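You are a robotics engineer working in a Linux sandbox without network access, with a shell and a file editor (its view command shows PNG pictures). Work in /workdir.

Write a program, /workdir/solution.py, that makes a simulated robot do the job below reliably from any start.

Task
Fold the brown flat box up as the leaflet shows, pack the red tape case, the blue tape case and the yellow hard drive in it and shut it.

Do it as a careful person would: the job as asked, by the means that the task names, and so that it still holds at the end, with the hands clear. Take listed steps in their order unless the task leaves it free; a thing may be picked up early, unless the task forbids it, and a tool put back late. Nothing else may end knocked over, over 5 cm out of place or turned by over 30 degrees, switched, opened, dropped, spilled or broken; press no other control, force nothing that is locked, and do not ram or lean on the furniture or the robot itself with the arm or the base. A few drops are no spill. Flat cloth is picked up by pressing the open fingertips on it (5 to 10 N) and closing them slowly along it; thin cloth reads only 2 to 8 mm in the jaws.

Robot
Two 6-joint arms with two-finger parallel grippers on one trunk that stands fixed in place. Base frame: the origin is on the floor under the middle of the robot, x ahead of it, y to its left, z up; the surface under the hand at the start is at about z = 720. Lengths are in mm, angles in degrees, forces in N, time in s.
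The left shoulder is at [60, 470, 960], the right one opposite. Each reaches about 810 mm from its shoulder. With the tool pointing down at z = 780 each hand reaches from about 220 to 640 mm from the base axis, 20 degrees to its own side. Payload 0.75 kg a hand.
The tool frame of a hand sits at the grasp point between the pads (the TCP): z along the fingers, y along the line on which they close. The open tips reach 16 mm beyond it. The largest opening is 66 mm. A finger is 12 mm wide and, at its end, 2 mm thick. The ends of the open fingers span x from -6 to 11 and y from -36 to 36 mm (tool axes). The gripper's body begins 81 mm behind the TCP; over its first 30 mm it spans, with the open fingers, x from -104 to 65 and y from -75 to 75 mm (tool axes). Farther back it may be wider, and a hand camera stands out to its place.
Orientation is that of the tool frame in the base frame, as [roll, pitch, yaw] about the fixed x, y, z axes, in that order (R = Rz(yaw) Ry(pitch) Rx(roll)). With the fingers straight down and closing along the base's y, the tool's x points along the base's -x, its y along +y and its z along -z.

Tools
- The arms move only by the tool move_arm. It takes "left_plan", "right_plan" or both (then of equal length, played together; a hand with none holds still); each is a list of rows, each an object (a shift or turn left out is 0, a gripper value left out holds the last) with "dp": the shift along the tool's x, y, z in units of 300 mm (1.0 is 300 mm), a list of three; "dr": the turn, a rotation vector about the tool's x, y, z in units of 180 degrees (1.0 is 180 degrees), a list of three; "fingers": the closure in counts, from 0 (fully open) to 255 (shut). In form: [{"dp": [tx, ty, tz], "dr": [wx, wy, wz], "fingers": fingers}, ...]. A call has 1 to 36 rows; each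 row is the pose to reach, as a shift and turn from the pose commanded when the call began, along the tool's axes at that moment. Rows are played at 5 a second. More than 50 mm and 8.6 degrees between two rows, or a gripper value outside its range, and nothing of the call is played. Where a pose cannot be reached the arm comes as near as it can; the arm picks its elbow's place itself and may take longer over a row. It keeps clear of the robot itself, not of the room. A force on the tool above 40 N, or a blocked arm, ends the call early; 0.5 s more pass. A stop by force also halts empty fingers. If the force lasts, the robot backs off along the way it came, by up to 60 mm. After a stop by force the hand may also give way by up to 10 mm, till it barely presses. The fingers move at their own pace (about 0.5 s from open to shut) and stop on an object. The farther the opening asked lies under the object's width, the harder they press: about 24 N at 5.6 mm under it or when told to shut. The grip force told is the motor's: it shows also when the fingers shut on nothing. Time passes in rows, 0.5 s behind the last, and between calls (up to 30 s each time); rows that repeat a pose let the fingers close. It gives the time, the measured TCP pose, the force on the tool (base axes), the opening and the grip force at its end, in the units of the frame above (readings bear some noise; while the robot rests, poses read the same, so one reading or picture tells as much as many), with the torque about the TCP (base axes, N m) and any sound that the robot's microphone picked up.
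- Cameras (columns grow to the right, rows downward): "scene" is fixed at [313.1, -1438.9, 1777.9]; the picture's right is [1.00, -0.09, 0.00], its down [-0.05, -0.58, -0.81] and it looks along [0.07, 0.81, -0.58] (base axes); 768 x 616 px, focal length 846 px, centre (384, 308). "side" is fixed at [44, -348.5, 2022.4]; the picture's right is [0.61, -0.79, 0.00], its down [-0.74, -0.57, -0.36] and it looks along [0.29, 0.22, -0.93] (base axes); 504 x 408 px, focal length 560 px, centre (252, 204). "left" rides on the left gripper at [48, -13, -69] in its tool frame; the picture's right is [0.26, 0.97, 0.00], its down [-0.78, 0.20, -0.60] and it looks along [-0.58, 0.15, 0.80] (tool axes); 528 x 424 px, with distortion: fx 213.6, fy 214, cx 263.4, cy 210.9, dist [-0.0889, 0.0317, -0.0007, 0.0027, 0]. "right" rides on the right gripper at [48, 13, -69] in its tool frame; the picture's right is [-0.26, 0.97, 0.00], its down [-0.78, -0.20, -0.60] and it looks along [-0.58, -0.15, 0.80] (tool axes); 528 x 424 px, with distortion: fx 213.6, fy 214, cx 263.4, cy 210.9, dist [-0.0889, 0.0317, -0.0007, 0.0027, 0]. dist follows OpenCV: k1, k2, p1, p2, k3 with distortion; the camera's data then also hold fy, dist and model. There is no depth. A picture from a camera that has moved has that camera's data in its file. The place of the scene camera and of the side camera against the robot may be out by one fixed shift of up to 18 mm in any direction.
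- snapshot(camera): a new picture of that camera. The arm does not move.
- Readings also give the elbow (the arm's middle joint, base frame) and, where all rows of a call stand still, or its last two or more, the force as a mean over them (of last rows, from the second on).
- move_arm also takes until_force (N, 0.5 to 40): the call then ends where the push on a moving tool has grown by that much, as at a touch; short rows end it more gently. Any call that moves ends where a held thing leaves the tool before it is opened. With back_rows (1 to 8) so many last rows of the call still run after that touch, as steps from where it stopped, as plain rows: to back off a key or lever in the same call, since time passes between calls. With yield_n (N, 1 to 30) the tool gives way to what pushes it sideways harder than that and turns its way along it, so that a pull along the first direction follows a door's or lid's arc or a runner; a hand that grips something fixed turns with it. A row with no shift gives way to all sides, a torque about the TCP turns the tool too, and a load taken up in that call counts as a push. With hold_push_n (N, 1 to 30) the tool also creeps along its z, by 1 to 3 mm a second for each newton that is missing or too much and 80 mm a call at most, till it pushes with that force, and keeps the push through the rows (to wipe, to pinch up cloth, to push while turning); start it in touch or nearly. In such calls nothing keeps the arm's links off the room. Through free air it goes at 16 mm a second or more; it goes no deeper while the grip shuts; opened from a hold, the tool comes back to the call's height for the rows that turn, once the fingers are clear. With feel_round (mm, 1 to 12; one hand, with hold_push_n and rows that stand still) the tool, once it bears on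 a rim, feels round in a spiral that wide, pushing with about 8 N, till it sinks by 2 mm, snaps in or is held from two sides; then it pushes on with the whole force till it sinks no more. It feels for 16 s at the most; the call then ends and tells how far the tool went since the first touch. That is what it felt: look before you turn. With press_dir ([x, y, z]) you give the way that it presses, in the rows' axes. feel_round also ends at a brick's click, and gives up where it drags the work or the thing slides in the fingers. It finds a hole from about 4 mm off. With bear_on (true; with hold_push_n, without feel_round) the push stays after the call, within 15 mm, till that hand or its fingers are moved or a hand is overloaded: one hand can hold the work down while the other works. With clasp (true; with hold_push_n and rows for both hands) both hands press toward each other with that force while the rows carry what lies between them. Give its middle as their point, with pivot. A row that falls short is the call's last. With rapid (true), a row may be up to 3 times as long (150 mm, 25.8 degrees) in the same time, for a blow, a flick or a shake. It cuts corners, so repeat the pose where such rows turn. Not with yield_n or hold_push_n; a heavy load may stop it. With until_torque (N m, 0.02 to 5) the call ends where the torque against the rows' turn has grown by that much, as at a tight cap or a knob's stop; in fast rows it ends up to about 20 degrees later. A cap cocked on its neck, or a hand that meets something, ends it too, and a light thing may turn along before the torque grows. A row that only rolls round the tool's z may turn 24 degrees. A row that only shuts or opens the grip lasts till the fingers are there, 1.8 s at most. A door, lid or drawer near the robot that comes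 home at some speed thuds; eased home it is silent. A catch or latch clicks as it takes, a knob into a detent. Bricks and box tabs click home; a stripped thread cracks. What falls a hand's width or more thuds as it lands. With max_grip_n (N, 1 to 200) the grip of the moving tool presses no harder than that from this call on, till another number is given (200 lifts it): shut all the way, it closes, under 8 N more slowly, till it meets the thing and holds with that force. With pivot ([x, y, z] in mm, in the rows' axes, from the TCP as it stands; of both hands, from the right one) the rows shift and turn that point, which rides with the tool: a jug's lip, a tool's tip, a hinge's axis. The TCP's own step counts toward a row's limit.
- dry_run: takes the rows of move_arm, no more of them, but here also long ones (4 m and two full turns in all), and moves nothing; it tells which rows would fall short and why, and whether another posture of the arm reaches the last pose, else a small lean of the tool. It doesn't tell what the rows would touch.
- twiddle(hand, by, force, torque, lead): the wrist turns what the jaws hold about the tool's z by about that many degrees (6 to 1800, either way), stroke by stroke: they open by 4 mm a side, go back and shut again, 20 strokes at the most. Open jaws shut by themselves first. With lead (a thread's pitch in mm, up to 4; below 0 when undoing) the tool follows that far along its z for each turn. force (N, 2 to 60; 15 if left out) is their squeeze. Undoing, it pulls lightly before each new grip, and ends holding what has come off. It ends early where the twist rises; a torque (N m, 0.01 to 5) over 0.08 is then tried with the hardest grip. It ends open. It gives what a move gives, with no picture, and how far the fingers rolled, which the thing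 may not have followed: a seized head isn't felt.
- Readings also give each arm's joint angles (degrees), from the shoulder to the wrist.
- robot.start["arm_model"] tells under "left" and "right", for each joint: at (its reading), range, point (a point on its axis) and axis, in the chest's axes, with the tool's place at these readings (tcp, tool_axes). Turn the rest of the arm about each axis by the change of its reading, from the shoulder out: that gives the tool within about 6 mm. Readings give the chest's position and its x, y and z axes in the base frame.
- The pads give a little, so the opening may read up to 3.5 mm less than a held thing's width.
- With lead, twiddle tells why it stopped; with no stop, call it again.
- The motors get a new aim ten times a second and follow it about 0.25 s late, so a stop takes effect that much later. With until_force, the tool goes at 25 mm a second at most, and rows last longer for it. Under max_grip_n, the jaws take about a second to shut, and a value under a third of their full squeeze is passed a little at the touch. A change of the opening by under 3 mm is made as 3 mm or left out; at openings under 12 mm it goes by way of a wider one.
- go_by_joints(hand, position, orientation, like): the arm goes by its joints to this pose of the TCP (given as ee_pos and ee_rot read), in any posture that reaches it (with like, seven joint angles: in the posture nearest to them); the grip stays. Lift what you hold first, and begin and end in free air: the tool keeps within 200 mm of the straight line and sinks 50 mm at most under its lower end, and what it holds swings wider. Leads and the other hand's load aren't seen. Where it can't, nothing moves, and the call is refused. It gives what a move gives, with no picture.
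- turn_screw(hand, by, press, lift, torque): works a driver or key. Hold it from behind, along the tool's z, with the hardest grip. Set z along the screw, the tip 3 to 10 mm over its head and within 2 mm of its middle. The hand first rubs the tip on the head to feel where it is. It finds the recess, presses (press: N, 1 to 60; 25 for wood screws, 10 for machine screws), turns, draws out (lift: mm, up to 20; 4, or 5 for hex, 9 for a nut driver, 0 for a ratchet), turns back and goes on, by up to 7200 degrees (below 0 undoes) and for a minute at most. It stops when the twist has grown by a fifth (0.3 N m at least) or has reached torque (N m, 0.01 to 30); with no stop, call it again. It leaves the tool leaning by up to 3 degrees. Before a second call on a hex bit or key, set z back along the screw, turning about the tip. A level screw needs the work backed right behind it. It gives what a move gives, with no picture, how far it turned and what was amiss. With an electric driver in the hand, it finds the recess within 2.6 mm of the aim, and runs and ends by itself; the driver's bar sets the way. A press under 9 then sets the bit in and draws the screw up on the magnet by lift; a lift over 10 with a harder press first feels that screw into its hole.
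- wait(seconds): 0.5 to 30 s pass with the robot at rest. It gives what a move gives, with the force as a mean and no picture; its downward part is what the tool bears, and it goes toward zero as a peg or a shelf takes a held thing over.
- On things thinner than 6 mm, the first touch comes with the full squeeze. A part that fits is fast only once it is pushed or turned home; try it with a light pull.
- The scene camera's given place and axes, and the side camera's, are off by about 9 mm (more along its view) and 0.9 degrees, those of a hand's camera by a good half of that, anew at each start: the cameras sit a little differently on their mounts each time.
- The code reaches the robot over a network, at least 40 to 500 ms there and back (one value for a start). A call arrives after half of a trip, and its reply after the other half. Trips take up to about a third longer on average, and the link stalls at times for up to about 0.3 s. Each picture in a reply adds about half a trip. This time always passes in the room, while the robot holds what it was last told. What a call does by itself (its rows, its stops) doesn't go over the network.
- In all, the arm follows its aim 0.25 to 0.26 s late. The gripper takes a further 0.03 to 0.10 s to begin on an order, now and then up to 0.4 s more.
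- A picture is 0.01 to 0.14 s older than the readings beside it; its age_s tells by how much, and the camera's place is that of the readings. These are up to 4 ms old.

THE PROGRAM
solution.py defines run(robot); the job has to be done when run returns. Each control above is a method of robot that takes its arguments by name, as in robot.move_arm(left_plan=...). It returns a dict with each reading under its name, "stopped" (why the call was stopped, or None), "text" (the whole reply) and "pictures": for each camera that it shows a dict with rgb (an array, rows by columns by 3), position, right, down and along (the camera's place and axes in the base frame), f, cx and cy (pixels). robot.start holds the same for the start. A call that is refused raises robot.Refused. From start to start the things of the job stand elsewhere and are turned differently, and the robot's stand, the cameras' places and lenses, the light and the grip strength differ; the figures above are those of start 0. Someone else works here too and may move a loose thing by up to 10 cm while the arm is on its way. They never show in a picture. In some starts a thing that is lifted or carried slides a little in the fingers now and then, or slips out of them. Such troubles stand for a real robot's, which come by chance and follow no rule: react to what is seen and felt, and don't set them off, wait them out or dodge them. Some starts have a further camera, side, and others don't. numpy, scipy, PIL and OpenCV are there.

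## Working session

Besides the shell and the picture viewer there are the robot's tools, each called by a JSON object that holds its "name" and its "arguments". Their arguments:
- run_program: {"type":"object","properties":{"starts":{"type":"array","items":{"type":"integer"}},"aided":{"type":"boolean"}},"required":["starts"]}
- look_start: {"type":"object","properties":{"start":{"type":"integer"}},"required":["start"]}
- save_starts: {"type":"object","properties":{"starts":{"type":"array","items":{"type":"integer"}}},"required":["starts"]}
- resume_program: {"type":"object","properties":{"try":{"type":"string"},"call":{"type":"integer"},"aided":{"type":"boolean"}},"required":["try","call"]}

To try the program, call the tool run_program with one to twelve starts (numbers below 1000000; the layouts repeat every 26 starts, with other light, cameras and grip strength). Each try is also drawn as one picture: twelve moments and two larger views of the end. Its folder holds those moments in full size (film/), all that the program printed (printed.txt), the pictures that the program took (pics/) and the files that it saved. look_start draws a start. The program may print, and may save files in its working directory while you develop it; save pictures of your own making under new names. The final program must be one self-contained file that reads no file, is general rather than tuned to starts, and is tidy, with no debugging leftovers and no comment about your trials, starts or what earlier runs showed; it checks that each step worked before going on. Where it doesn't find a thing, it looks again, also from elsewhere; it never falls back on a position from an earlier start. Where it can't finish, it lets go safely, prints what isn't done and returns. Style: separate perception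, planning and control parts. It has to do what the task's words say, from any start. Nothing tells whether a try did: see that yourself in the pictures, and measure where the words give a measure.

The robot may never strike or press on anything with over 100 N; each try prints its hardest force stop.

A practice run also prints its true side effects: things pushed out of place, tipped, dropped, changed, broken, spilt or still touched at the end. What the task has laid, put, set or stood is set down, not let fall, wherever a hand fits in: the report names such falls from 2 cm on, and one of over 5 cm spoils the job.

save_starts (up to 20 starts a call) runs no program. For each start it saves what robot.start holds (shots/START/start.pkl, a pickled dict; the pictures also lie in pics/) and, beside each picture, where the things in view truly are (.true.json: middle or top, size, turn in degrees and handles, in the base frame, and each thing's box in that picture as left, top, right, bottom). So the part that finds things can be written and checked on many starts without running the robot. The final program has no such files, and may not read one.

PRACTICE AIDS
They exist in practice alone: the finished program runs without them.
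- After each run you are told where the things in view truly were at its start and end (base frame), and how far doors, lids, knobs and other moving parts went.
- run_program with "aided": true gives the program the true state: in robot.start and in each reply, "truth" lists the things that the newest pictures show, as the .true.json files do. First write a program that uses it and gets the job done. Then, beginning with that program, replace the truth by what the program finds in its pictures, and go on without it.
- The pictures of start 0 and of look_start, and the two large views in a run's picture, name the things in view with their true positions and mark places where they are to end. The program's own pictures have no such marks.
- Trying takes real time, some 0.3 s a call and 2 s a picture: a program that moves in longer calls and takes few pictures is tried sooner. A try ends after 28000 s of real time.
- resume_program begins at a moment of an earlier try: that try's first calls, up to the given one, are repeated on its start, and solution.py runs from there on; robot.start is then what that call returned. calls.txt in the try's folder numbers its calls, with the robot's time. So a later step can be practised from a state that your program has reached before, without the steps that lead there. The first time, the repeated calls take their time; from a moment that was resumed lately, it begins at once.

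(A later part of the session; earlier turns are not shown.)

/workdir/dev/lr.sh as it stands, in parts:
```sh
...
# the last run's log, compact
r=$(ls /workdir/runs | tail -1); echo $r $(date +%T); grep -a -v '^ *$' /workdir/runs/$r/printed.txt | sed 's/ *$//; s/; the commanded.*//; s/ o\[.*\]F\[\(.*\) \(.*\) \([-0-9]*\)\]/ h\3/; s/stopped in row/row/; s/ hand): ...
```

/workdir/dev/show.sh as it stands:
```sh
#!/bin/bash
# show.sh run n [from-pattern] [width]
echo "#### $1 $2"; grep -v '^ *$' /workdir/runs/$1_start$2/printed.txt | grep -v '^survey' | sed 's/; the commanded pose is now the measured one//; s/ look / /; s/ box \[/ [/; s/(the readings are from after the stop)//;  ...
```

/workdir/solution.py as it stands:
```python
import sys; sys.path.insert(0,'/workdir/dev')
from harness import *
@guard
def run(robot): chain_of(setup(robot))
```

```bash
cd /workdir/src; cat 50_motions.py
```

```text
# ======================================================================================================
# Planning: the motions of the hands, in the frame of the thing they work on
# ======================================================================================================

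NO_PUSH = np.zeros(3)
HOVER = 55.0


class Key(NamedTuple):
    """A moment of a motion: the tool's pose, its opening, and the force that the tip at tool y = 'at' exerts."""
    pose: np.ndarray
    gap: float
    push: np.ndarray = NO_PUSH
    at: float = 0.0

    def moved(self, T):
        return self._replace(pose=T @ self.pose, push=T[:3, :3] @ self.push)

    def above(self, height):
        return self._replace(pose=raised(self.pose, height), push=NO_PUSH)

    def pressing(self, force):
        return self._replace(push=-UP * force)

    def toward(self, other, t):
        return Key(blend(self.pose, other.pose, t), *(a + (b - a) * t for a, b in zip(self[1:], other[1:])))


def backed_off(key, distance):
    return Key(key.pose @ pose([0, 0, -distance]), key.gap)


class Plan(NamedTuple):
    """One way to do a step: the hand, the keys it passes (the first is where it hovers), what made them, and
    the panels that it must not touch."""
    side: str
    keys: list
    cost: float = 0.0
    style: object = None
    avoid: tuple = ()


class Jaws(NamedTuple):
    """Open jaws across a crease. Points are (out, up) from the crease; a positive tilt leans the hand inward."""
    crease: np.ndarray
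    flip: int
    lean: float

    def inner_at(self, point, tilt, gap, push=(0, 0)):
        across = np.array([cos(tilt), 0, sin(tilt)])
        middle = np.array([point[0], 0, point[1] + 6 * abs(sin(self.lean))]) + across * gap / 2
        R = axes([sin(tilt), 0, -cos(tilt)], across * self.flip) @ ry(self.lean * self.flip)
        return Key(tips_at(middle, R), gap, np.array([push[0], 0.0, push[1]]), -self.flip * gap / 2).moved(self.crease)

    def outer_at(self, point, tilt, gap, push=(0, 0)):
        return self.inner_at(np.subtract(point, gap * heading(tilt)), tilt, gap, push)._replace(at=self.flip * gap / 2)

    def between(self, inner, outer, press=0.0):
        span = np.subtract(outer, inner)
        return self.inner_at(inner, atan2(span[1], span[0]), np.linalg.norm(span), (0, -press))


def jaw_styles(crease, alongs, leans=(0, 15, -15)):
    """The ways to set jaws across a crease, each with its cost; the first place along it is the best."""
    for along, flip, lean in itertools.product(alongs, (1, -1), leans):
        yield Jaws(crease_frame(crease, along), flip, lean), abs(along - alongs[0]) / 15 + abs(lean) / 3


def on_flap(radius, angle):
    """A point of a flap's outer face."""
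    return np.array([0, CARD / 2]) + radius * heading(angle) + CARD / 2 * heading(angle - 90)


# ---- one flap, one hand: the inner fingertip holds the box down and the outer one turns the flap

PRESS = 19.0
FLAT = 10.0         # up to this angle a flap's edge has to be pinched at the very tip
MOST_TILT = 49.0
FLAP_PLACES = {"side": (0, 30, -30), "wing": (205,), "tuck": (0, 40, -40), "top": (0, 20, -20)}


def flap_start(jaws, length, rest):
    """Jaws round a flap: one tip inside the crease, the other at the table beyond the flap's edge."""
    outer = on_flap(length, rest)[0] + 5
    return jaws.between((-7, CARD), (outer, 0)) if rest <= FLAT else jaws.between((max(outer - 64, -length), CARD), (outer, 2))


def flap_roll(jaws, length, rest, gap, end):
    """The hand rolls about the inner tip and closes, so that the flap's edge keeps its place on the outer finger.

    'gap' is the opening at which that finger meets the edge. Gives the keys of the roll by the flap's angle.
    """
    inner = np.array([on_flap(length, rest)[0] - gap, CARD])
    first, end = length * sin(rest) - 2 * (rest > FLAT), rest + 46 if rest <= FLAT else end
    keys, tilt = {}, 0.0
    for angle in np.linspace(rest, end, int((end - rest) / 5) + 2):
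        span = on_flap(length, angle) - inner
        depth = np.interp(angle, [rest, rest + 50], [first, min(first, -0.75 * inner[0], 0.35 * length)])
        sticking = atan2(span[1], span[0]) - np.degrees(np.arcsin(min(depth / np.linalg.norm(span), 1)))
        if sticking > MOST_TILT and angle < 98:
            break
        tilt = min(max(sticking, tilt), MOST_TILT) if keys else sticking
        gap, normal = span @ heading(tilt) - 0.078 * (span @ heading(tilt + 90)), heading(angle - 90)
        if angle - tilt > 80:
            gap = max(gap, (on_flap(0, angle) - inner) @ normal / (heading(tilt) @ normal))
        keys[angle] = jaws.inner_at(inner, tilt, gap, (-4, -PRESS - 2) if rest <= FLAT else (0, -PRESS))
    return keys


def flap_release(jaws, tool, gap):
    """From a tool pose and opening, the jaws open and right themselves while the inner tip holds the box.

    A fingertip that is lifted off at a steep slant takes the card along. The fingers are quicker than the arm,
    so each opening comes one key late.
    """
    inner, outer = apply(inv(jaws.crease) @ tool, TIP + np.outer([-1, 1], [0, jaws.flip * max(gap, 1) / 2, 0]))
    tilt, steps = atan2(*(outer - inner)[[2, 0]]), np.linspace(0, 1, int(OPEN - gap) // 7 + 3)
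    keys = [jaws.inner_at((inner[0], CARD), np.interp(t, [0.4, 1], [tilt, min(tilt, 28)]), gap + (OPEN - gap) * t, (0, -11))
            for t in steps]
    return [key._replace(gap=earlier.gap) for earlier, key in zip(keys[:1] + keys, keys + keys[-1:])]


def flap_plans(name, rest, end):
    length = flap_length(name)
    for jaws, cost in jaw_styles(name, FLAP_PLACES[name.split()[-1]]):
        start = flap_start(jaws, length, rest)
        roll = list(flap_roll(jaws, length, rest, start.gap - 5, end).values())
        free = flap_release(jaws, roll[-1].pose, roll[-1].gap)[-1]
        keys = [start.above(HOVER), start, *roll[::-5][::-1], free.above(HOVER)]
        yield from (Plan(side, keys, cost, jaws) for side in SIDES)


# ---- shut fingers as a stick: to hold the box down, to drag it, to shut the lid

def stick_styles(tilts, spins=(0, 90, 180, 270), bearings=range(0, 360, 45)):
    """Orientations of a shut hand that leans by a tilt toward a bearing, each with its cost."""
    for tilt in tilts:
        for bearing, spin in itertools.product(bearings if tilt else (0, 45), spins):
            yield rz(bearing) @ ry(tilt) @ DOWN @ rz(spin), tilt / 10


def stick_on(point, R):
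    """A shut hand whose tip just touches this point of a level face."""
    return Key(tips_at(np.asarray(point, float) + UP * 6 * abs(R[2, 0]), R), 0.0)


HOLD = 13.0


def hold_plans(places, sides=SIDES):
    """A stick on the box's floor, or on its front while that lies flat. The first place is the best."""
    for place in places:
        rank = np.linalg.norm(np.subtract(place, places[0])) / 25
        for R, cost in stick_styles((0, 22, 38)):
            key, walls = stick_on([*place, CARD], R), WALLS[:2 if place[1] < -70 else None]
            yield from (Plan(side, [key.above(HOVER + 15), key], cost + rank, None, walls) for side in sides)


# ---- an ear: jaws astride it turn with it. They push it low down, or the side wall would tip and jam it

EAR_END = 128.0


def ear_way(name, style, angles):
    across, along = -1 if "left" in name else 1, -1 if "front" in name else 1
    (lean, flip), keys = style, []
    outward = lambda angle: np.array([across * cos(angle), along * sin(angle), 0])
    for angle in angles:
        R = lean @ axes(-UP, flip * outward(min(max(angle, 0.4 * angle - 5), 15 + 0.66 * angle)))
        gap = np.interp(angle, [-20, 20, 60, 100], [42, 28, 26, max(14, 44 * np.hypot(*lean[:2, 2]))])
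        outer = np.array([101.5 * across, 73.2 * along, 9 + 6 * abs(R[2, 0])]) + 43 * outward(angle + 90) + 1.5 * outward(angle)
        keys.append(Key(tips_at(outer - flip * R[:, 1] * gap / 2, R), gap))
    return keys


def ear_plans(name, start):
    across, along = -1 if "left" in name else 1, -1 if "front" in name else 1
    for tilt, slant, flip in itertools.product((0, 15, 26, 35), (0, -15, -30, 12), (1, -1)):
        lean = from_rotvec(tilt * np.cross(UP, [across * sin(slant), along * cos(slant), 0]))
        keys = ear_way(name, (lean, flip), np.linspace(start, EAR_END, 5))
        for side in SIDES if tilt or not slant else ():
            yield Plan(side, [keys[0].above(HOVER + 10), *keys, keys[2].above(HOVER + 10)], tilt / 10 + abs(slant) / 20, (lean, flip))


# ---- a back ear has to stand square, or the back wall catches under it. A stick bends it on, once the sides are fast

SQUARE_END = 169.0


def ear_squaring(name, R, angles):
    across = -1 if "left" in name else 1
    outward = lambda angle: np.array([across * cos(angle), sin(angle), 0])
    skin = (np.vstack([FINGER_SKIN, FINGER_SKIN * [1, -1, 1]]) - TIP) @ R.T
    skin = skin[skin[:, 2] < 19]
    return [Key(tips_at([101.5 * across, 73.2, 24] + 38 * outward(angle + 90)
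                        + (CARD / 2 - (skin @ outward(angle)).min()) * outward(angle), R), 0.0) for angle in angles]


def ear_squaring_plans(name, rest):
    for R, cost in stick_styles((0, 20, 35)):
        keys = ear_squaring(name, R, np.linspace(rest - 16, SQUARE_END - 12, 4))
        keys = [keys[0].above(HOVER), *keys, keys[1].above(HOVER)]
        yield from (Plan(side, keys, cost, R, (PANELS[name].parent,)) for side in SIDES)


# ---- the front: wall, wall top and inner wall roll over the ears

FRONT_LEANS = (0, 12, -12, 24, -24, 34, -34)


def on_inner_wall(bend, radius):
    """A point of the inner wall's outer face while the front wall stands; 'bend' is that of both upper creases."""
    return (np.array([0, CARD / 2 + 42.9]) + 6.9 * heading(90 + min(bend, 90))
            + radius * heading(90 + bend) + CARD / 2 * heading(bend))


def front_lift(jaws, top):
    """Jaws that hold the raised inner wall draw the front wall up from the table."""
    keys = []
    for angle in np.linspace(0, 60, 7):
        slope = max(top, 42) + angle * 0.8
        middle = np.array([0, CARD / 2]) + 42.9 * heading(angle) + 25 * heading(slope)
        keys.append(jaws.inner_at(middle - 15 * heading(slope - 90), slope - 90, 30.0, min(angle, 8) * heading(angle + 90)))
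    return keys


def front_lift_plans(top):
    for jaws, cost in jaw_styles("front", (0, 20, -20), FRONT_LEANS):
        keys = front_lift(jaws, top)
        yield Plan("left", [backed_off(keys[0], 60), keys[0], keys[3], keys[-1], backed_off(keys[3], 50)], cost, jaws)


BACKING = 24.0      # the height at which a fingertip backs the standing front wall


def front_raise(jaws, rest):
    """Jaws that lean outward take the bent front between them, and the lower tip raises the wall."""
    tilt = np.interp(rest, [20, 50], [-32, -40])
    under = on_flap(41, rest) + 9 * heading(tilt)
    under[1] = max(under[1], 3.0)
    keys = [jaws.outer_at(under + back * heading(90 + tilt), tilt, OPEN) for back in (75, 20, 0)]
    for t in np.linspace(0, 1, 7):
        angle, radius = rest + (90 - rest) * t, np.interp(t, [0.3, 1], [33, BACKING])
        push = min(0.3 + 3 * t, 1) * 240 / radius * heading(angle + 90) - 4 * t * heading(angle)
        keys.append(jaws.outer_at(on_flap(radius, angle), tilt + (-52 - tilt) * t, OPEN, push))
    return keys


ROLL_PUSHES = {60: (-10, -3), 80: (-8, -7), 100: (-6, -8), 120: (-4, -7)}


def front_roll(jaws):
    """The inner tip rolls the inner wall over, while the outer one backs the front wall."""
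    keys = []
    for bend, (out, up) in ROLL_PUSHES.items():
        key = jaws.between(on_inner_wall(bend, np.interp(bend, [80, 120], [27, 32])), (CARD / 2, BACKING))
        keys.append(key._replace(push=jaws.crease[:3, :3] @ [out, 0, up], at=0.0))
    return keys


class Squeeze(NamedTuple):
    """The jaws take the rolled front near its foot, and draw the tabs over the floor into their slots.

    The inner tip has to stay on the wall's face: below the edge, the wall would wedge itself against the finger.
    """
    down: list
    shut: list
    rock: list
    seat: list

    @classmethod
    def of(cls, jaws, height=9.0):
        def key(middle, gap, push, tilt=0):
            return jaws.inner_at(np.add(middle, [0, height]) - gap / 2 * heading(tilt), tilt, gap, push)._replace(at=0.0)
        return cls([key((-17, 12), 37, (-3, -7)), key((-13, 7), 29, (0, -8)), key((-10.5, 0), 24, (0, -8))],
                   [key((-8, 0), 18, (6, 0), -2), key((-5, 0), 0, (14, 0), -6)],
                   [key((-4, 0), 0, (14, 0), 2), key((-4, 0), 0, (14, 0), -10)],
                   [key((-4, -2), 0, (4, -11), 3)])


def front_plans(rest):
    for jaws, cost in jaw_styles("front", (0,), FRONT_LEANS):
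        squeeze = Squeeze.of(jaws)
        keys = front_raise(jaws, rest)[::3] + front_roll(jaws)[::2] + squeeze.down[2:] + squeeze.seat
        yield Plan("left", keys + [keys[-1].above(HOVER)], cost, jaws)


# ---- the back wall and the lid

def lid_lift(style, angles):
    """Fingertips that pinch a wing carry the lid round the back wall's crease; the wing turns between them."""
    (across, flip, least), frame, keys = style[:3], crease_frame("back"), []
    for angle in angles:
        pinch, slope = np.array([0, CARD / 2]) + 125 * heading(angle) + 17 * heading(angle + 90), max(least, angle + 50)
        push = (3 * heading(angle) + 2.5 * heading(angle + 90)) * min(angle / 10, 1)
        R = axes([-cos(slope), 0, -sin(slope)], [0, flip, 0])
        keys.append(Key(tips_at([pinch[0], -96 * across, pinch[1]], R), 28.0, np.array([push[0], 0, push[1]])).moved(frame))
    return keys


def lid_lift_plans(rest):
    for style in itertools.product((1, -1), (1, -1), (90, 72, 108), (90, 80, 70)):
        keys = lid_lift(style, np.linspace(rest, style[3], 4))
        keys = [backed_off(keys[0], HOVER), *keys, backed_off(keys[2], 45)]
        yield from (Plan(side, keys, abs(style[2] - 90) / 15 + (90 - style[3]) / 3, style) for side in SIDES)


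def on_lid(turn, radius):
    """A point of the lid's outer face; 'turn' is the bend of the back wall's crease and the lid's together."""
    return (np.array([0, CARD / 2]) + 43.1 * heading(min(turn, 90)) + radius * heading(turn)
            + CARD / 2 * heading(turn - 90))


AJAR = 160.0        # here the wings are in, and the tuck flap can still pass over the front wall
LID_MOMENT = 320.0  # N mm


def lid_sweep(jaws, turns):
    """One fingertip takes the lid over, and slides toward its crease; the other comes to stand behind the back wall."""
    keys, tilt = [], -36
    for turn in turns:
        radius = np.interp(turn, [95, 130], [105, 45])
        gap = np.interp(turn, [105, 135], [0, (CARD / 2 + 1 - on_lid(AJAR, 45)[0]) / cos(tilt)])
        keys.append(jaws.inner_at(on_lid(turn, radius), tilt, gap, LID_MOMENT / radius * heading(turn + 90)))
    return keys


def lid_sweep_plans(rest):
    for jaws, cost in jaw_styles("back", (0,)):
        keys = lid_sweep(jaws, np.linspace(rest - 22, AJAR, 6))
        yield Plan("right", [backed_off(keys[0], 110), *keys, backed_off(keys[-1], 50)], cost, jaws)


def turn_under(jaws, tool, gap):
    """How far the lid is turned while it bears on the inner fingertip of these jaws."""
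    out, _, up = apply(inv(jaws.crease) @ tool, TIP - [0, jaws.flip * gap / 2, 0])
    return atan2(up - WALL - CARD / 2, out) % 360


TUCK_TILT, TUCK_RADIUS, TUCK_IN, TUCKED = -40.0, 22.0, 103.0, 169.0


def lid_corner(turn):
    """The tuck flap's crease, seen from the front wall's."""
    return np.array([-153.0, WALL]) + 143 * heading(180 - turn)


def on_tuck(jaws, turn, bend, spare=0.0, push=(0, 0)):
    """Jaws round the lid's corner: the outer tip is on the tuck flap, the inner one on the lid or 'spare' from it."""
    along, normal = 180 - turn - bend, heading(270 - turn)
    point = TUCK_RADIUS * heading(along) + CARD / 2 * heading(along + 90)
    gap = (TUCK_RADIUS + CARD / 2) / -(heading(TUCK_TILT) @ normal) + spare
    return jaws.outer_at(lid_corner(turn) + point, TUCK_TILT, gap, push)._replace(at=0.0)


def on_shut_lid(jaws):
    return jaws.inner_at((-26, WALL + CARD / 2), -30, 0)


def stop_plans(tuck):
    """A shut hand that bears on the front wall's top, so that the box can neither tip nor slide. It can also tuck
    the flap in and press the lid home."""
    for jaws, cost in jaw_styles("front", (0,), FRONT_LEANS[:5]):
        key = jaws.inner_at((-2, WALL + CARD / 2), TUCK_TILT, 0)
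        keys = [backed_off(key, 70), on_tuck(jaws, AJAR, tuck - 30, 16), on_tuck(jaws, TUCKED, TUCK_IN), on_shut_lid(jaws)]
        yield Plan("left", [key.above(HOVER), *keys, key], cost, jaws)


def lid_press_plans():
    for R, cost in stick_styles((0, 20, 35)):
        key = stick_on([0, -48, WALL + CARD / 2], R)
        yield from (Plan(side, [key.above(HOVER + 25), key], cost) for side in SIDES)


# ---- packing: the tape cases go in with room for the fingers, and are pushed apart for the drive

SLOTS = (50.0, -50.0)       # where the tape cases are set down, along the box's x
PACKED_Y = 3.0
SPREAD = 48.0
WING_ROOM = 89.0            # beyond this an item is in the way of a wing of the lid
DRAG, BOARD_DRAG = 7.0, 20.0        # the forces on an item and on the work board when they are drawn along


def item_grips():
    """The ways to take an item across its width, in its own frame, each with its cost."""
    for lean, spin in itertools.product((0, 14, -14, 26, -26, 36, -36), (0, 180)):
        yield tips_at([0, 0, 8], ry(lean) @ DOWN @ rz(spin)), abs(lean) / 8


def carrying_way(start, goal, turn):
    """The poses of an item from where it lies to where it is to lie. It goes no higher than it must."""
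    a, b = np.array([*start[:3, 3], place_of(start)[2]]), np.array([*goal[:3, 3], place_of(start)[2] + turn])
    near = max(1 - 150 / np.linalg.norm(b[:2] - a[:2]), 0)
    stops = [(0, 0, a[2]), (0, 0, a[2] + 26), (near / 2, 0.4, TABLE + 46), (near, 0.8, TABLE + 60), (1, 1, TABLE + 60),
             (1, 1, b[2])]
    return [lying([*(a + (b - a) * t)[:2], a[3] + turn * u], z) for t, u, z in stops]


def carry_plans(scene, name, goal):
    """Plans in the box's frame that take an item to a goal, which it may reach either way round."""
    start = inv(scene.box) @ scene.items[name]
    least = wrap(place_of(goal)[2] - place_of(start)[2], 180)
    for (grip, cost), turn in itertools.product(item_grips(), (least, least - 180 * np.sign(least))):
        way = [inv(scene.box) @ T @ grip for T in carrying_way(scene.items[name], scene.box @ goal, turn)]
        keys = [Key(raised(way[0], HOVER), OPEN), *(Key(T, 60.0) for T in way), Key(raised(way[-1], HOVER + 10), 60.0)]
        yield from (Plan(side, keys, cost + abs(turn) / 60, (grip, turn), ("lid", "tuck")) for side in SIDES)


def spread_plans():
    for grip, cost in item_grips():
        key = Key(lying([0, PACKED_Y, 90], CARD) @ grip, SPREAD)
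        yield from (Plan(side, [key.above(HOVER + 10), key], cost, None, ("lid", "tuck")) for side in SIDES)


def item_sticks(name):
    """The ways to set a stick on an item, in its own frame, each with its cost."""
    return [(stick_on(UP * ITEM_SIZES[name][2], R), cost) for R, cost in stick_styles((0, 22, 32, 40))]


def board_grips():
    """The ways to set open fingertips on the work board astride an item, in its frame, each with its cost."""
    return [(Key(raised(grip, 6 * abs(grip[2, 0]) - 8), OPEN), cost) for grip, cost in item_grips()]


def drag_plans(scene, name, shift, touches):
    """Plans in the box's frame that draw a hand along from one of these touches at an item."""
    start, end = (inv(scene.box) @ pose(way) @ scene.items[name] for way in (0, shift))
    for touch, cost in touches:
        keys = [touch.moved(start).above(HOVER), touch.moved(start), touch.moved(end).above(26), touch.moved(end).above(HOVER)]
        yield from (Plan(side, keys, cost, touch, tuple(CREASES)) for side in SIDES)


# ---- a standing wall as a handle

def wall_grip(jaws, angle):
    """Jaws astride a wall; they set it upright as they shut."""
    upright = np.clip(angle, 84, 94)
    return jaws.outer_at(on_flap(24, upright) + (11 + 0.6 * max(upright - angle, 0)) * heading(upright - 90), upright - 90,
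                         25 + 0.6 * abs(upright - angle))


def wall_grip_plans(scene):
    for name in ("right side", "left side"):
        if scene.angles[name] > 62:
            for jaws, cost in jaw_styles(name, (0, 35, -35), (0, 20, -20)):
                key = wall_grip(jaws, scene.angles[name])
                yield from (Plan(side, [key.above(HOVER), key], cost) for side in SIDES)


# ---- looking: the fingers hide the lower half of a hand's picture

CAMERA = np.array([48.0, 0.0, -70.0])
SIGHT = unit([-0.3, 0, 1])


def look_plans(target, distances=(250, 200), tilts=(0, 20, 38, 52)):
    """Open hands whose cameras look at a point. The style of each is the camera's place."""
    for (R, cost), distance in itertools.product(stick_styles(tilts), distances):
        eye = np.asarray(target, float) - R @ SIGHT * distance
        key = Key(pose(eye - R @ CAMERA, R), OPEN)
        yield from (Plan(side, [key], cost / 4 + (distances[0] - distance) / 25, eye, tuple(PANELS)) for side in SIDES)
```

```bash
cd /workdir/src; cat 60_control.py; cat ../dev/harness.py
```

```text
# ======================================================================================================
# Control
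# ======================================================================================================

STIFFNESS = np.array([5.5, 3.4, 3.9, 1.6, 2.0, 1.0])    # N m for a degree


def droop(side, q, load=np.zeros(6)):
    """How far each joint rests beyond its command, and how far friction holds it back, in degrees.

    Pressing down takes weight off the shoulder, and friction with it.
    """
    reach = np.linalg.norm((chain(side, q)[1] - SHOULDER[side])[:2])
    relief = np.clip(1 - load[1] / 7.5, 0.5, 1)
    return (np.array([0, 0.175 + 0.0026 * reach, 0.41, 0, 0, 0]),
            np.array([0.18, (0.025 + 0.0026 * reach) * relief, 0.46, 0.26, 0.33, 0.25]))


def read_pose(reply, side):
    R = Rotation.from_euler("xyz", reply[side + "_ee_rot"], degrees=True).as_matrix()
    return pose(reply[side + "_ee_pos"], R)


def read_joints(reply, side):
    """The six joint angles, refined by the tool's pose, which is read more finely."""
    q = np.delete(np.array(reply[side + "_joint angles"], float), 2)
    fine = joints_for(side, read_pose(reply, side), q)
    return fine if fine is not None and np.abs(fine - q).max() < 0.6 else q


class Row(NamedTuple):
    """What one hand is told for a fifth of a second."""
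    command: np.ndarray
    gap: float

    def seen_from(self, start):
        step = inv(start) @ self.command
        return {"dp": list(step[:3, 3] / 300), "dr": list(rotvec(step[:3, :3]) / 180),
                "fingers": int(round(np.clip(255 * (1 - self.gap / OPEN), 0, 255)))}


def playable(rows, last):
    """The rows of one call, with long ones divided, and how many of the given rows are done before each."""
    plan, done = [], [0]
    for index, row in enumerate(rows):
        count = 1 + int(max(max(np.divide(apart(last[side], row[side].command), (48, 8.3))) for side in row))
        plan += [{side: Row(blend(last[side], command, i / count), gap) for side, (command, gap) in row.items()}
                 for i in range(1, count + 1)]
        done += [index] * (count - 1) + [index + 1]
        last = {side: row[side].command for side in row}
    return plan[:36], done


class Arm:
    """One arm's readings, and the commands that make its soft joints reach a key."""

    def __init__(self, side, start):
        self.side = side
        self.offset = np.zeros(6)       # true joint angles less read ones
        self.read(start)
        self.wanted_gap = OPEN
        self.give_up()

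    def read(self, reply):
        self.q = read_joints(reply, self.side)
        self.force = np.array(reply[self.side + "_contact_force"])
        self.gap = reply[self.side + "_finger_gap"]

    def give_up(self):
        """Takes the arm as it stands for the aim."""
        self.aim, self.command = self.q.copy(), tool_pose(self.side, self.q - droop(self.side, self.q)[0])
        self.sense, self.load, self.push, self.at = np.zeros(6), np.zeros(6), NO_PUSH, 0.0

    @property
    def joints(self):
        return self.q + self.offset

    @property
    def pose(self):
        return tool_pose(self.side, self.joints)

    @property
    def key(self):
        return Key(tool_pose(self.side, self.aim + self.offset), self.wanted_gap, self.push, self.at)

    @property
    def shape(self):
        return ArmShape.at(self.side, [self.joints], self.gap)

    @property
    def miss(self):
        """How far the fingertips stand from where they should."""
        return apply(self.pose, TIP) - apply(self.key.pose, TIP)

    def row_for(self, key, fingers):
        q = joints_for(self.side, key.pose, self.aim + self.offset)
        if q is None or (q < JOINT_RANGE[:, 0] + 2).any() or (q > JOINT_RANGE[:, 1] - 2).any():
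            raise Mishap(f"a pose is out of the {self.side} hand's reach")
        torque = jacobian(self.side, q, TIP + [0, key.at, 0]).T @ key.push * np.degrees(1e-3)
        self.push, self.at, self.wanted_gap = key.push, key.at, key.gap if fingers else self.wanted_gap
        return Row(tool_pose(self.side, self.command_for_joints(q, torque / STIFFNESS)), self.wanted_gap)

    def command_for_joints(self, q, load):
        q = q - self.offset
        self.sense = np.clip(self.sense + (q + load - self.aim - self.load) / 0.15, -1, 1)
        self.aim, self.load = q, load
        sag, friction = droop(self.side, q, load)
        return q + load - sag + friction * self.sense

    def corrected_command(self):
        """The command that takes out what is left of each joint's error."""
        error = np.where(np.abs(self.aim - self.q) < 0.08, 0.0, self.aim - self.q)
        sag, friction = droop(self.side, self.aim, self.load)
        onward = joints_for(self.side, self.command, self.q) + error
        back = self.aim + self.load - sag + 0.8 * friction * np.sign(error)
        command = np.where(error * self.sense < 0, back, onward)
        self.sense = np.where(error != 0, np.sign(error), self.sense)
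        return command


class Rig:
    """The robot's calls: keys in, rows out. A call that is stopped or refused raises Mishap."""

    def __init__(self, robot):
        self.robot = robot
        self.arms = {side: Arm(side, robot.start) for side in SIDES}
        self.heard = ""

    def call(self, name, **arguments):
        try:
            reply = getattr(self.robot, name)(**arguments)
        except self.robot.Refused as refusal:
            raise Mishap(f"{name} was refused: {refusal}") from None
        if "left_ee_pos" in reply:
            for arm in self.arms.values():
                arm.read(reply)
        self.heard += " ".join(line for line in reply["text"].lower().splitlines() if line.startswith("heard"))
        return reply

    def picture(self, camera):
        return self.call("snapshot", camera=camera)["pictures"][camera]

    def send(self, side):
        """Takes an arm to its command by the joints. Gives the reason if it was stopped."""
        T = self.arms[side].command
        like = np.insert(joints_for(side, T, self.arms[side].aim), 2, 0)
        return self.call("go_by_joints", hand=side, position=list(T[:3, 3]), like=list(like),
                         orientation=list(Rotation.from_matrix(T[:3, :3]).as_euler("xyz", degrees=True)))["stopped"]

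    def resume(self, moving):
        """A stop leaves both arms with commands that no reading shows. Sets known ones, first for an arm at rest."""
        for side in sorted(SIDES, key=lambda side: side in moving):
            with contextlib.suppress(Mishap):
                self.send(side)

    def abandon(self, moving):
        for side in moving:
            self.arms[side].give_up()
        self.resume(moving)

    def jump(self, side, q):
        """Goes by the joints, through free air."""
        arm = self.arms[side]
        arm.command, arm.push = tool_pose(side, arm.command_for_joints(q, np.zeros(6))), NO_PUSH
        try:
            if stop := self.send(side):
                raise Mishap(f"the {side} arm was stopped: {stop}")
        except Mishap:
            self.abandon([side])
            raise

    def follow(self, side, keys, **options):
        self.follow_both({side: keys}, **options)

    def follow_both(self, ways, step=12.0, turn=7.0, dwell=0, fingers=True, **options):
        """Moves the hands in time through their keys (in the base frame), by about 'step' mm and 'turn' degrees a row."""
        rows, arms = [], {side: copy.copy(self.arms[side]) for side in ways}
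        for keys in zip(*ways.values()):
            legs = [(arm, arm.key, key) for arm, key in zip(arms.values(), keys)]
            size = max(max(*np.divide(apart(last.pose, key.pose), (step, turn)), np.linalg.norm(key.push - last.push) / 7)
                       for _, last, key in legs)
            count = int(np.ceil(max(size, 1) - 0.05))
            for t in np.arange(1, count + 1) / count:
                rows.append({arm.side: arm.row_for(last.toward(key, t), fingers) for arm, last, key in legs})
        for side, arm in arms.items():
            vars(self.arms[side]).update(vars(arm))
        self.play(rows + rows[-1:] * dwell, **options)

    def grip(self, side, gap, force=200, rows=3):
        arm = self.arms[side]
        arm.wanted_gap = gap
        self.play([{side: Row(arm.command, gap)}] * rows, max_grip_n=force)

    def settle(self, side, within=1.5):
        arm = self.arms[side]
        for _ in range(3):
            if np.linalg.norm(arm.miss) > within:
                self.play([{side: Row(tool_pose(side, arm.corrected_command()), arm.wanted_gap)}])

    def play(self, rows, carrying=False, **options):
        """Plays rows, each a Row for every hand that moves. Card that slides out of the jaws is no reason to stop."""
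        arms, slips = [self.arms[side] for side in rows[0]], 0
        while rows:
            plan, done = playable(rows, {arm.side: arm.command for arm in arms})
            plans = {arm.side + "_plan": [row[arm.side].seen_from(arm.command) for row in plan] for arm in arms}
            try:
                reply = self.call("move_arm", **plans, **options)
                stop = reply["stopped"] or "out of reach" * ("out of reach" in reply["text"])
                if stop and (carrying or slips > 3 or "left the tool" not in stop):
                    raise Mishap(f"a move ended early: {stop}")
            except Mishap:
                self.abandon(list(plan[0]))
                raise
            stopped_in = re.search(r"row (\d+)", stop)
            played = min(int(stopped_in[1]), len(plan)) if stopped_in else len(plan)
            for arm in arms:
                arm.command = plan[played - 1][arm.side].command
            if stop:
                self.resume(list(plan[0]))
            rows = rows[done[played]:]
            slips += bool(stop)
"""dev harness: truth in place of perception, logging, save/load"""
import sys,pickle,traceback,time
import sol
from sol import *
np.set_printoptions(precision=1,suppress=True,linewidth=220)
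TRUE_NAMES={'front wall':'front','wall top':'top','inner wall':'inner','back wall':'back','lid flap':'tuck','right lid wing':'right wing','left lid wing':'left wing',
 'sideR':'right side','sideL':'left side','fearR':'right front ear','fearL':'left front ear','bearR':'right back ear','bearL':'left back ear','wingR':'right wing','wingL':'left wing'}
def short(n): return ''.join(w[0] for w in n.split()) if ' ' in n else n[:2]
def things(truth):
    return {TRUE_NAMES.get(n,n):t for t in truth or [] for n in [t['name'].replace('brown flat box ','').replace('brown flat ','')]}
def hinge_mid(n):
    p=PANELS[n];ax=np.abs(p.axis);on=p.outline[np.abs((p.outline-p.hinge)@ax[::-1])<1]@ax
    return np.r_[np.array(p.hinge)*ax[::-1]+ax*(on.max()+on.min())/2,1.5]
class DevRig(Rig):
    calls=0;verbose=True;t=0;bias=None;other=False
    def __init__(s,robot):
        super().__init__(robot);s.known={};s.now={};s.shots=[];s.take(robot.start)
    def take(s,r):
        s.now=things(r.get('truth'));s.known.update(s.now)
    def call(s,name,**kw):
        s.calls+=1;r=super().call(name,**kw);s.last=r;s.take(r);s.t=r.get('t',getattr(s,'t',0))
        for l in r['text'].split('\n'):
            if l and not l.startswith(('t:','left_','right_','chest','left joints','right joints','taken','stops so far')): print('TEXT',s.calls,l[:200])
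        for side in SIDES:
          if side+'_plan' in kw and s.verbose and name=='move_arm' and apply(s.arms[side].pose,TIP)[2]<TABLE+s.verbose: s.report(side,len(kw[side+'_plan']))
        return r
    chunk=0
    def play(s,rows,**o):
        if not s.chunk or all(apply(r.command,TIP)[2]>TABLE+s.verbose+30 for r in rows[-1].values()): return super().play(rows,**o)
        for i in range(0,len(rows),s.chunk): super().play(rows[i:i+s.chunk],**o)
    def log(s,side,r,tag=''):
        a=s.arms[side];c=joints_for(side,a.command,a.q);T=tool_pose(side,a.q)
        Jr=np.array([rotvec(tool_pose(side,a.q+d)[:3,:3]@T[:3,:3].T) for d in np.eye(6)*1e-3]).T*1e3
        tau=jacobian(side,a.q,np.zeros(3)).T@a.force*np.degrees(1e-3)+Jr.T@np.array(r[side+'_torque'])
        s.__dict__.setdefault('data',[]).append(dict(tag=tag,side=side,cmd=c,q=a.q.copy(),tau=tau,F=a.force.copy(),aim=a.aim.copy(),sense=a.sense.copy(),load=a.load.copy(),push=a.push.copy()))
    def true_angles(s): return {n:s.known[n]['now'] for n in CREASES if n in s.known}
    def true_box(s):
        b=s.known['box'];x=np.array([*b['centre'][:2],b['yaw']]);F=panel_poses({**dict.fromkeys(CREASES,0.),**s.true_angles()})
        ns=[n for n in CREASES if 'pivot' in s.now.get(n,{}) and 'wing' not in n and 'ear' not in n]
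        if len(ns)>2 and 'box' in s.now:
            P=np.array([apply(F[n],hinge_mid(n)) for n in ns]+[[0,0,1.5]]);Q=np.array([s.now[n]['pivot'] for n in ns]+[b['centre']])
            x=least_squares(lambda x:(apply(lying(x),P)-Q)[:,:2].ravel(),x).x
        return lying(x)
    def state(s):
        b=s.known.get('box',{});a=s.true_angles();last=getattr(s,'shown',{});ch={n:v for n,v in a.items() if abs(v-last.get(n,0))>=2.5};s.shown={**last,**ch}
        p=place_of(s.true_box()).round().astype(int);moved=np.abs(wrap(p-getattr(s,'shown_at',p+9))).max()>=2;s.shown_at=p if moved else s.shown_at
        return '%s%s%s'%('B%d,%d,%d '%tuple(p) if moved else '','tilt%s '%b['tilt'] if b.get('tilt') else '',' '.join('%s=%.0f'%(short(n),v) for n,v in ch.items()))
    def report(s,side,n):
        if 'box' not in s.known: return
        a=s.arms[side];B=s.true_box();f=lambda v:'[%s]'%' '.join('%d'%round(x) for x in v);o=s.arms[OTHER[side]]
        if s.bias is not None: B=lying(place_of(B)+s.bias)
        tips=apply(inv(B)@a.pose,TIP+np.outer([-1,1],[0,a.gap/2,0]));tips=tips[np.argsort(tips[:,1])]
        print('%d %s%d %s F%s g%.0f/%.0f%s %s'%(s.calls,side[0],n,f(tips[0])+f(tips[1]) if a.gap>2 else f(tips[0]),f(a.force@B[:3,:3]),a.gap,s.last[side+'_grasp_force'],
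              ' o%sF%s'%(f(apply(inv(B)@o.pose,TIP)),f(o.force@B[:3,:3])) if s.other and apply(o.pose,TIP)[2]<TABLE+50 else '',s.state()))
class TruthEyes(Eyes):
    """real survey; afterwards the truth drives and the pictures are recorded"""
    recording=None;live=False
    def shot(s,name,picture=None):
        shot=super().shot(name,picture)
        if s.recording is not None: s.recording.append(shot)
        return shot
    def views_of(s,point):
        s.recording=[];v=super().views_of(point);s.last,s.recording=s.recording,None;return v
    def note(s,kind,arg):
        rig=s.rig;items={n:lying([*t['centre'][:2],t['yaw']],t['foot_top_z'][0]) for n,t in rig.known.items() if n in ITEM_SIZES}
        shots=[x._replace(picture={**x.picture,'rgb':cv2.imencode('.png',x.picture['rgb'])[1]}) for x in s.last]
        rig.shots.append(dict(call=rig.calls,kind=kind,arg=arg,shots=shots,scene=copy.deepcopy(replace(s.scene,bystanders={})),box=rig.true_box(),angles=rig.true_angles(),items=items,now=list(rig.now),hold=None))
        s.scene.box=rig.true_box();s.scene.angles.update(rig.true_angles());s.scene.items.update(items)
        S=s.scene;S.packed[:]=[n for n,T in S.items.items() if (np.abs((inv(S.box)@T)[:2,3])<[100,75]).all()]
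        return True
    def check_box(s,views): return s.note('check',None)
    def study_box(s,views,touched,wide=False):
        s.note('study',touched);print(s.rig.calls,'t%.0f'%s.rig.t,'look',*map(short,touched),s.rig.state());return True
    def place_item(s,name,views):
        if not s.live: return super().place_item(name,views)
        s.note('item',name);S=s.scene;T=inv(S.box)@S.items[name];print(s.rig.calls,'item',name[:3],np.r_[T[:3,3],wrap(place_of(T)[2],180)].round());return True
class Watched(TruthEyes):
    """real perception drives; the truth, if there is any, is printed beside it"""
    bias=None
    def note(s,kind,arg,ok,before):
        rig=s.rig;S=s.scene;shots=[x._replace(picture={**x.picture,'rgb':cv2.imencode('.png',x.picture['rgb'])[1]}) for x in s.last];true='box' in rig.known
        items={n:lying([*t['centre'][:2],t['yaw']],t['foot_top_z'][0]) for n,t in rig.known.items() if n in ITEM_SIZES}
        rig.shots.append(dict(call=rig.calls,kind=kind,arg=arg,shots=shots,scene=before,after=s.copy(),ok=ok,box=rig.true_box() if true else S.box,angles=rig.true_angles() if true else dict(S.angles),items=items,now=list(rig.now),hold=None))
        if not true: return '',{}
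        e=wrap(place_of(S.box)-place_of(rig.true_box()));s.bias=rig.bias=e if s.bias is None else s.bias
        return ('' if (np.abs(e-s.bias)<[2.5,2.5,1]).all() else 'ERR%s'%(e-s.bias).round()),rig.true_angles()
    def copy(s): return copy.deepcopy(replace(s.scene,bystanders={}))
    def check_box(s,views):
        b=s.copy();ok=Eyes.check_box(s,views);e,_=s.note('check',None,ok,b);d=apart(b.box,s.scene.box)
        if e or not ok or d[0]>6: print(s.rig.calls,'check',ok,e,'moved %.0f'%d[0])
        return ok
    def study_box(s,views,touched,wide=False):
        b=s.copy();ok=Eyes.study_box(s,views,touched,wide);e,T=s.note('study',touched,ok,b);S=s.scene;d=apart(b.box,S.box);true=Scene(angles={**S.angles,**T})
        f=lambda n:'%s%s=%.0f'%('*'*(n in touched),short(n),S.bend(n))+('(%.0f)'%true.bend(n) if abs(true.bend(n)-S.bend(n))>4 else '')
        print(s.rig.calls,'t%.0f'%s.rig.t,*[f(n) for n in CREASES if n!='inner' and (n in touched or abs(true.bend(n)-S.bend(n))>12 or abs(b.bend(n)-S.bend(n))>8)],e,'' if ok else 'LOST' if s.box_lost else 'DOUBT','box %s'%place_of(S.box).round() if d[0]>8 or d[1]>3 else '');return ok
    def place_item(s,name,views):
        if not s.live: return Eyes.place_item(s,name,views)
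        b=s.copy();ok=Eyes.place_item(s,name,views);s.note('item',name,ok,b);S=s.scene;g=lambda B,T:np.r_[(inv(B)@T)[:3,3],wrap(place_of(inv(B)@T)[2],180)].round()
        if name not in S.items: print(s.rig.calls,'item',name[:3],'not seen');return ok
        t=s.rig.shots[-1];a=g(S.box,S.items[name]);e=wrap(a-g(t['box'],t['items'][name]),180) if name in t['items'] else a*0
        print(s.rig.calls,'item',name[:3],a.astype(int),'' if ok else 'NOT SEEN','ERR%s'%e if np.abs(e).max()>3 else '');return ok
def setup(robot,eyes=Watched):
    rig=DevRig(robot);rig.verbose=0;scene=Scene();return Hands(rig,eyes(rig,scene,robot.start),scene)
def survey_report(hands):
    S,E,rig=hands.scene,hands.eyes,hands.rig;c=E.calibration
    print('survey',[sum(n==k for n,*_ in c.sightings) for k in c.mounts],'greys',{k[:2]:(np.median(v,0)*100).round() for k,v in E.greys.items() if v},'offsets',c.offset('left'),c.offset('right'))
    b=S.bystanders.get('board');w=rig.known.get('small work board');print('edge',S.edge,'board',b and (b.half[:2]*2).round(),b and w and (b.pose[:2,3]-w['centre'][:2]).round(),end=' ')
    if 'box' in rig.known: print('box err',wrap(place_of(S.box)-place_of(rig.true_box())),'items',*[np.r_[T[:3,3]+[0,0,8]-rig.known[n]['centre'],wrap(place_of(T)[2]-rig.known[n]['yaw'],180)] for n,T in S.items.items() if n in rig.known])
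def chain_of(hands,first=0,last=9):
    for i,(what,step) in list(enumerate(job(hands).items()))[first:last]:
        t=time.process_time()
        try: step()
        except (Stuck,Mishap) as e:
            print('STOPPED in',what,':',e);save(hands,'stop');hands.retire();return
        except Exception: save(hands,'stop');raise
        if i==0: survey_report(hands);hands.eyes.live=True
        print('== done',what,'cpu %.0f'%(time.process_time()-t),end=' ');save(hands,'s%d'%i)
    if last==9: hands.retire();print('FINISHED',hands.rig.state() if 'box' in hands.rig.known else '')
def save(hands,name):
    rig=hands.rig;r,shots=rig.robot,rig.shots;rig.robot=None;rig.shots=[];pickle.dump(hands,open(name+'.pkl','wb'));rig.robot=r
    hands.eyes.survey=[]
    if shots: pickle.dump(shots,open(name+'_shots.pkl','wb'))
    print('saved',name,'at call',rig.calls,'t',rig.t)
def load(robot,path):
    hands=pickle.load(open('/workdir/runs/'+path+'.pkl','rb'));hands.rig.robot=robot;hands.eyes.live=True;hands.eyes.survey=[];return hands
def guard(main):
    def run(robot):
        try: main(robot)
        except Exception: traceback.print_exc(file=sys.stdout)
        print(' '*3000)
    return run
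def revive(robot,run,state='s0',worked=(),fast=()):
    """resume at any call of an aided run: calibration from its pickle, scene from the truth"""
    hands=load(robot,run+'/'+state);rig,S=hands.rig,hands.scene;rig.calls=0;rig.take(robot.start);hands.hold=None;rig.heard=''
    r=robot.move_arm(**{s+'_plan':[{'dp':[0,0,-d/300]} for d in (10,25,45)] for s in SIDES if apply(read_pose(robot.start,s),TIP)[2]<TABLE+60} or {'left_plan':[{}]})
    for s,a in rig.arms.items(): a.read(r);a.give_up();a.wanted_gap=a.gap
    rig.resume([])
    for n in hands.eyes.fixed: rig.picture(n)
    S.box=lying(place_of(rig.true_box())+(hands.eyes.bias if hands.eyes.bias is not None else 0));S.angles.update(rig.true_angles());hands.eyes.last_angles=np.array([S.angles[n] for n in CREASES])
    S.worked|={n for n in CREASES if abs(S.angles[n])>3};S.fast|=set(fast);rig.bias=hands.eyes.bias;print('revived',rig.state());return hands
```

```bash
cd /workdir; for s in 45 39 50; do grep -h "== done" runs/069_start$s/printed.txt | sed 's/== done //; s/saved s. at//' | tr '\n' ';'; echo; done; cat dev/cl.sh dev/data.py dev/build.py; nproc; free -m
```

```text
look round cpu 64  call 36 t 61.6;fold the sides up cpu 65  call 170 t 323.0;turn the ears in cpu 21  call 263 t 513.1;lock the front wall cpu 51  call 450 t 881.5;bend the lid's flaps cpu 10  call 604 t 1177.0;square the back ears cpu 11  call 667 t 1270.7;raise the back wall cpu 4  call 684 t 1303.5;pack the box cpu 35  call 842 t 1534.4;shut the box cpu 4  call 877 t 1622.7;
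look round cpu 64  call 36 t 66.0;fold the sides up cpu 48  call 149 t 323.4;turn the ears in cpu 26  call 240 t 512.6;lock the front wall cpu 30  call 425 t 857.3;bend the lid's flaps cpu 8  call 544 t 1087.2;square the back ears cpu 20  call 607 t 1192.2;raise the back wall cpu 4  call 631 t 1238.7;pack the box cpu 9  call 799 t 1452.8;shut the box cpu 5  call 836 t 1542.4;
look round cpu 100  call 38 t 75.6;fold the sides up cpu 5  call 138 t 284.7;turn the ears in cpu 20  call 245 t 470.8;lock the front wall cpu 27  call 424 t 771.3;bend the lid's flaps cpu 7  call 540 t 980.0;square the back ears cpu 4  call 593 t 1047.4;raise the back wall cpu 4  call 617 t 1089.5;pack the box cpu 8  call 774 t 1281.0;shut the box cpu 4  call 811 t 1365.6;
#!/bin/bash
# compact log: cl.sh RUN START [from-regex] [chars]
/workdir/dev/show.sh $1 $2 | sed 's/ *$//; s/saved s[0-9] at call//; s/  */ /g; s/== done [a-z'"'"' ]* cpu/==/; s/TEXT //; s/ t[0-9]\+ / /; s/stopped in row/row/; s/ hand): the held thing left the tool/) slip/' | tr '\n' '|' | grep -o "${3:-#}.*" | cut -c1-${4:-3000}
from pv import *
import glob,multiprocessing as mp,os
def records(run):
    H=pickle.load(open(f'/workdir/runs/{run}/s0.pkl','rb'));E=H.eyes;E.__class__=Eyes;E.survey=[];R=[]
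    for f in sorted(glob.glob(f'/workdir/runs/{run}/*_shots.pkl')): R+=pickle.load(open(f,'rb'))
    R.sort(key=lambda r:r['call']);return E,R
def shots_of(r,drop=()): return [s._replace(picture={**s.picture,'rgb':cv2.imdecode(s.picture['rgb'],1)}) for s in r['shots'] if s.name not in drop]
def truth_x(r): return np.array([*place_of(r['box']),*(r['angles'].get(n,0) for n in CREASES)])
def draw(shot,view,x,col=(0,255,255),im=None,z=1,shape=None):
    if im is None: im=cv2.resize(rgb_of(shot,view),None,fx=z,fy=z)
    shape=shape or BoxShape();P=shape.poses(x);dots(im,shape.edges(P,view).drawn(view,P)[0],col,z);return im
RUNS=['057_start5']+['058_start%d'%n for n in (0,1,9,13,14,22)]+['059_start%d'%n for n in (1,5,6,7)]
COL={'left':(255,60,60),'right':(255,0,255),'scene':(60,120,255),'side':(0,200,0),'sum':(255,255,255)}
def curve(A,curves,mark,title,size=(220,130),span=None):
    im=np.zeros((size[1],size[0],3),'u1');X=lambda a:(np.asarray(a)-A[0])/(A[-1]-A[0])*(size[0]-8)+4
    cs={k:c-np.median(c) for k,c in curves.items()};hi=max(c.max() for c in cs.values())+1e-6;lo=max(min(c.min() for c in cs.values()),-hi*.6)
    cv2.line(im,(int(X(mark)),0),(int(X(mark)),size[1]),(120,120,0))
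    for k,c in cs.items(): cv2.polylines(im,[np.c_[X(A),np.clip(size[1]-4-(c-lo)/(hi-lo)*(size[1]-22),0,size[1]-1)].astype('i4')],False,COL[k],1,cv2.LINE_AA)
    cv2.putText(im,'%s %.0f'%(title,hi),(3,12),0,.4,(255,255,0));im[:,-1]=60;im[-1]=60;return im
import glob,sys
parts=[open(f).read().rstrip('\n') for f in sorted(glob.glob('/workdir/src/*.py'))]
text='\n\n\n'.join(p.lstrip('\n') for p in parts)+'\n'
open('/workdir/dev/sol.py','w').write(text)
if len(sys.argv)>1: open('/workdir/solution.py','w').write(text)
2
               total        used        free      shared  buff/cache   available
Mem:            3984         368        3495          13         361        3616
Swap:              0           0           0
```

```bash
cd /workdir; dev/cl.sh 069 28 "done turn" 3500 | sed 's/ERR\[[^]]*\]/E/g'; echo; dev/cl.sh 069 40 "done turn" 2500 | sed 's/ERR\[[^]]*\]/E/g'
```

```text
(no output)
```

```bash
cd /workdir; dev/cl.sh 069 28 "== 2[0-9]* 2[0-9][0-9]\|26[0-9] .l" 3500 | sed 's/ERR\[[^]]*\]/E/g'; echo; echo; dev/cl.sh 069 40 "29[0-9] " 2500 | sed 's/ERR\[[^]]*\]/E/g'
```

```text
262 *lfe=72 DOUBT|266 *lfe=72|== 30 266 t 501.8|284 *to=11 E|302 *to=22(28) E [ 375. -205. 171.]|319 *to=37|334 *to=40(47)|350 *to=46(52)|368 *to=67(74)|384 t699|404 *fr=28 *to=61 ls=88(80) E|412 row 1 (left) slip|426 row 1 (right hand): FORCE 40 N|lock the front wall: row 1 (right hand): FORCE 40 N|441 fr=90 to=177 rs=88 rfe=98(90) lfe=99(90) E|456 row 19 (left hand): FORCE 40 N|lock the front wall: row 19 (left hand): FORCE 40 N|471 fr=104(51) to=176(121) ls=97(91) lfe=102(88) E|484 check True E moved 1|486 row 19 (left hand): FORCE 41 N|lock the front wall: row 19 (left hand): FORCE 41 N|501 fr=105(51) to=169(122) rfe=100(88) lfe=104(88) E|506 check True E moved 1|514 check True E moved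 1|516 row 19 (left hand): FORCE 40 N|lock the front wall: row 19 (left hand): FORCE 40 N|531 fr=106(50) to=167(123) rfe=111(88) lfe=103(88) E|536 check True E moved 1|544 check True E moved 1|546 row 19 (left hand): FORCE 40 N|lock the front wall: row 19 (left hand): FORCE 40 N|561 fr=107(49) to=166(123) rfe=111(88) lfe=102(88) E|573 check False moved 0|577 fr=46 to=126 rfe=110(88)|590 row 20 (left hand): FORCE 45 N|lock the front wall: row 20 (left hand): FORCE 45 N|604 rfe=109(88)|620 row 21 (left) slip|648 row 7 (left hand): the arm was blocked|lock the front wall: row 7 (left hand): the arm was blocked|662 rfe=108(87)|STOPPED in lock the front wall : could not lock the front wall|saved stop at call 662 t 1090.1|


293 *lfe=71|== 34 294 t 569.7|315 *to=10|335 *to=18|349 *to=32|364 *to=39(44)|378 *to=45(50)|395 *to=68(72)|411 t782|431 *fr=25 *to=63 rs=74(78)|449 row 1 (left hand): FORCE 40 N|lock the front wall: row 1 (left hand): FORCE 40 N|463 fr=76(38) to=175(74) rs=87 rfe=93(85) lfe=92(85)|479 row 6 (left hand): FORCE 43 N|lock the front wall: row 6 (left hand): FORCE 43 N|493 fr=81(38) to=174(74) rfe=98(85)|518 *fr=10 *to=188(70) rfe=96(77) lfe=95(79) DOUBT|525 *fr=7(13) *to=187(70) rfe=79 lfe=80|lift the front wall: no hand can get at the work|529 fr=95(13) to=192(70)|540 check False moved 0|544 fr=2(13) to=182(70)|567 heard: click, click|571 *fr=91 *to=178|== 37 571 t 1050.5|589 t1083|605 *rw=20|622 *rw=92|640 *lw=17|656 *lw=92|672 *tu=22|686 *tu=50|== 7 686 t 1273.3|702 t1306|724 *rbe=91|746 *lbe=85|== 14 746 t 1365.7|762 *ba=33 *li=0|== 4 763 t 1397.8|769 item blu [-126 -204 12 39]|790 item blu [-46 2 3 -90]|794 item red [-176 -136 12 38]|814 item red [47 0 3 90]|830 item blu [-57 1 3 -90]|834 item red [58 -1 3 88]|839 item yel [ -74 -271 12 37]|859 item yel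 [ -2 0 3 -90]|863 item red [60 -2 3 87]|867 item red [60 -1 3 88]|880 item red [56 0 3 88]|884 item blu [-66 0 3 -89]|888 item blu [-66 1 3 -89]|899 item blu [-56 1 3 -89]|== 7 899 t 1569.1|933 *ba=87 *li=91(95) *tu=29(82) rbe=81(89)|== 4 933 t 1656.5|FINISHED B353,-152,-156 fr=89 to=90 in=90 ba=87 li=95 tu=82 rs=90 rfe=90 rbe=89 rw=94 ls=90 lfe=90 lbe=89 lw=90|
```

```bash
cd /workdir; ls runs/069_start28 | head -20; sed -n '405,428p' runs/069_start28/calls.txt | cut -c1-200; sed -n '436,451p' runs/069_start40/calls.txt | cut -c1-200; tail -5 runs/069_start28/printed.txt | cut -c1-300
```

```text
calls.txt
film
film.png
pics
printed.txt
s0.pkl
s1.pkl
s1_shots.pkl
s2.pkl
s2_shots.pkl
solution.py
stop.pkl
stop_shots.pkl
405 735.3 s go_by_joints
406 735.5 s snapshot
407 735.9 s snapshot
408 736.2 s snapshot
409 737.6 s move_arm
410 739.2 s move_arm
411 744.3 s move_arm
412 745.5 s move_arm
413 746.5 s go_by_joints
414 747.5 s go_by_joints
415 749.5 s move_arm
416 750.5 s move_arm
417 751.5 s move_arm
418 752.5 s move_arm
419 754.7 s move_arm
420 757.2 s move_arm
421 759.3 s move_arm
422 761.8 s move_arm
423 763.5 s move_arm
424 765.0 s move_arm
425 766.4 s move_arm
426 767.4 s move_arm
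427 768.4 s go_by_joints
428 769.4 s go_by_joints
436 823.5 s snapshot
437 825.0 s move_arm
438 826.7 s move_arm
439 832.1 s move_arm
440 834.8 s move_arm
441 836.1 s move_arm
442 837.3 s move_arm
443 838.5 s move_arm
444 841.1 s move_arm
445 842.5 s move_arm
446 844.1 s move_arm
447 847.1 s move_arm
448 848.2 s move_arm
449 849.8 s move_arm
450 851.0 s go_by_joints
451 852.2 s go_by_joints
lock the front wall: a move ended early: stopped in row 7 (left hand): the arm was blocked; the commanded pose is now the measured one
662 t1090 rfe=108(87)   
STOPPED in lock the front wall : could not lock the front wall
saved stop at call 662 t 1090.1
                                                                                                                                                                                                                                                                                                            
```

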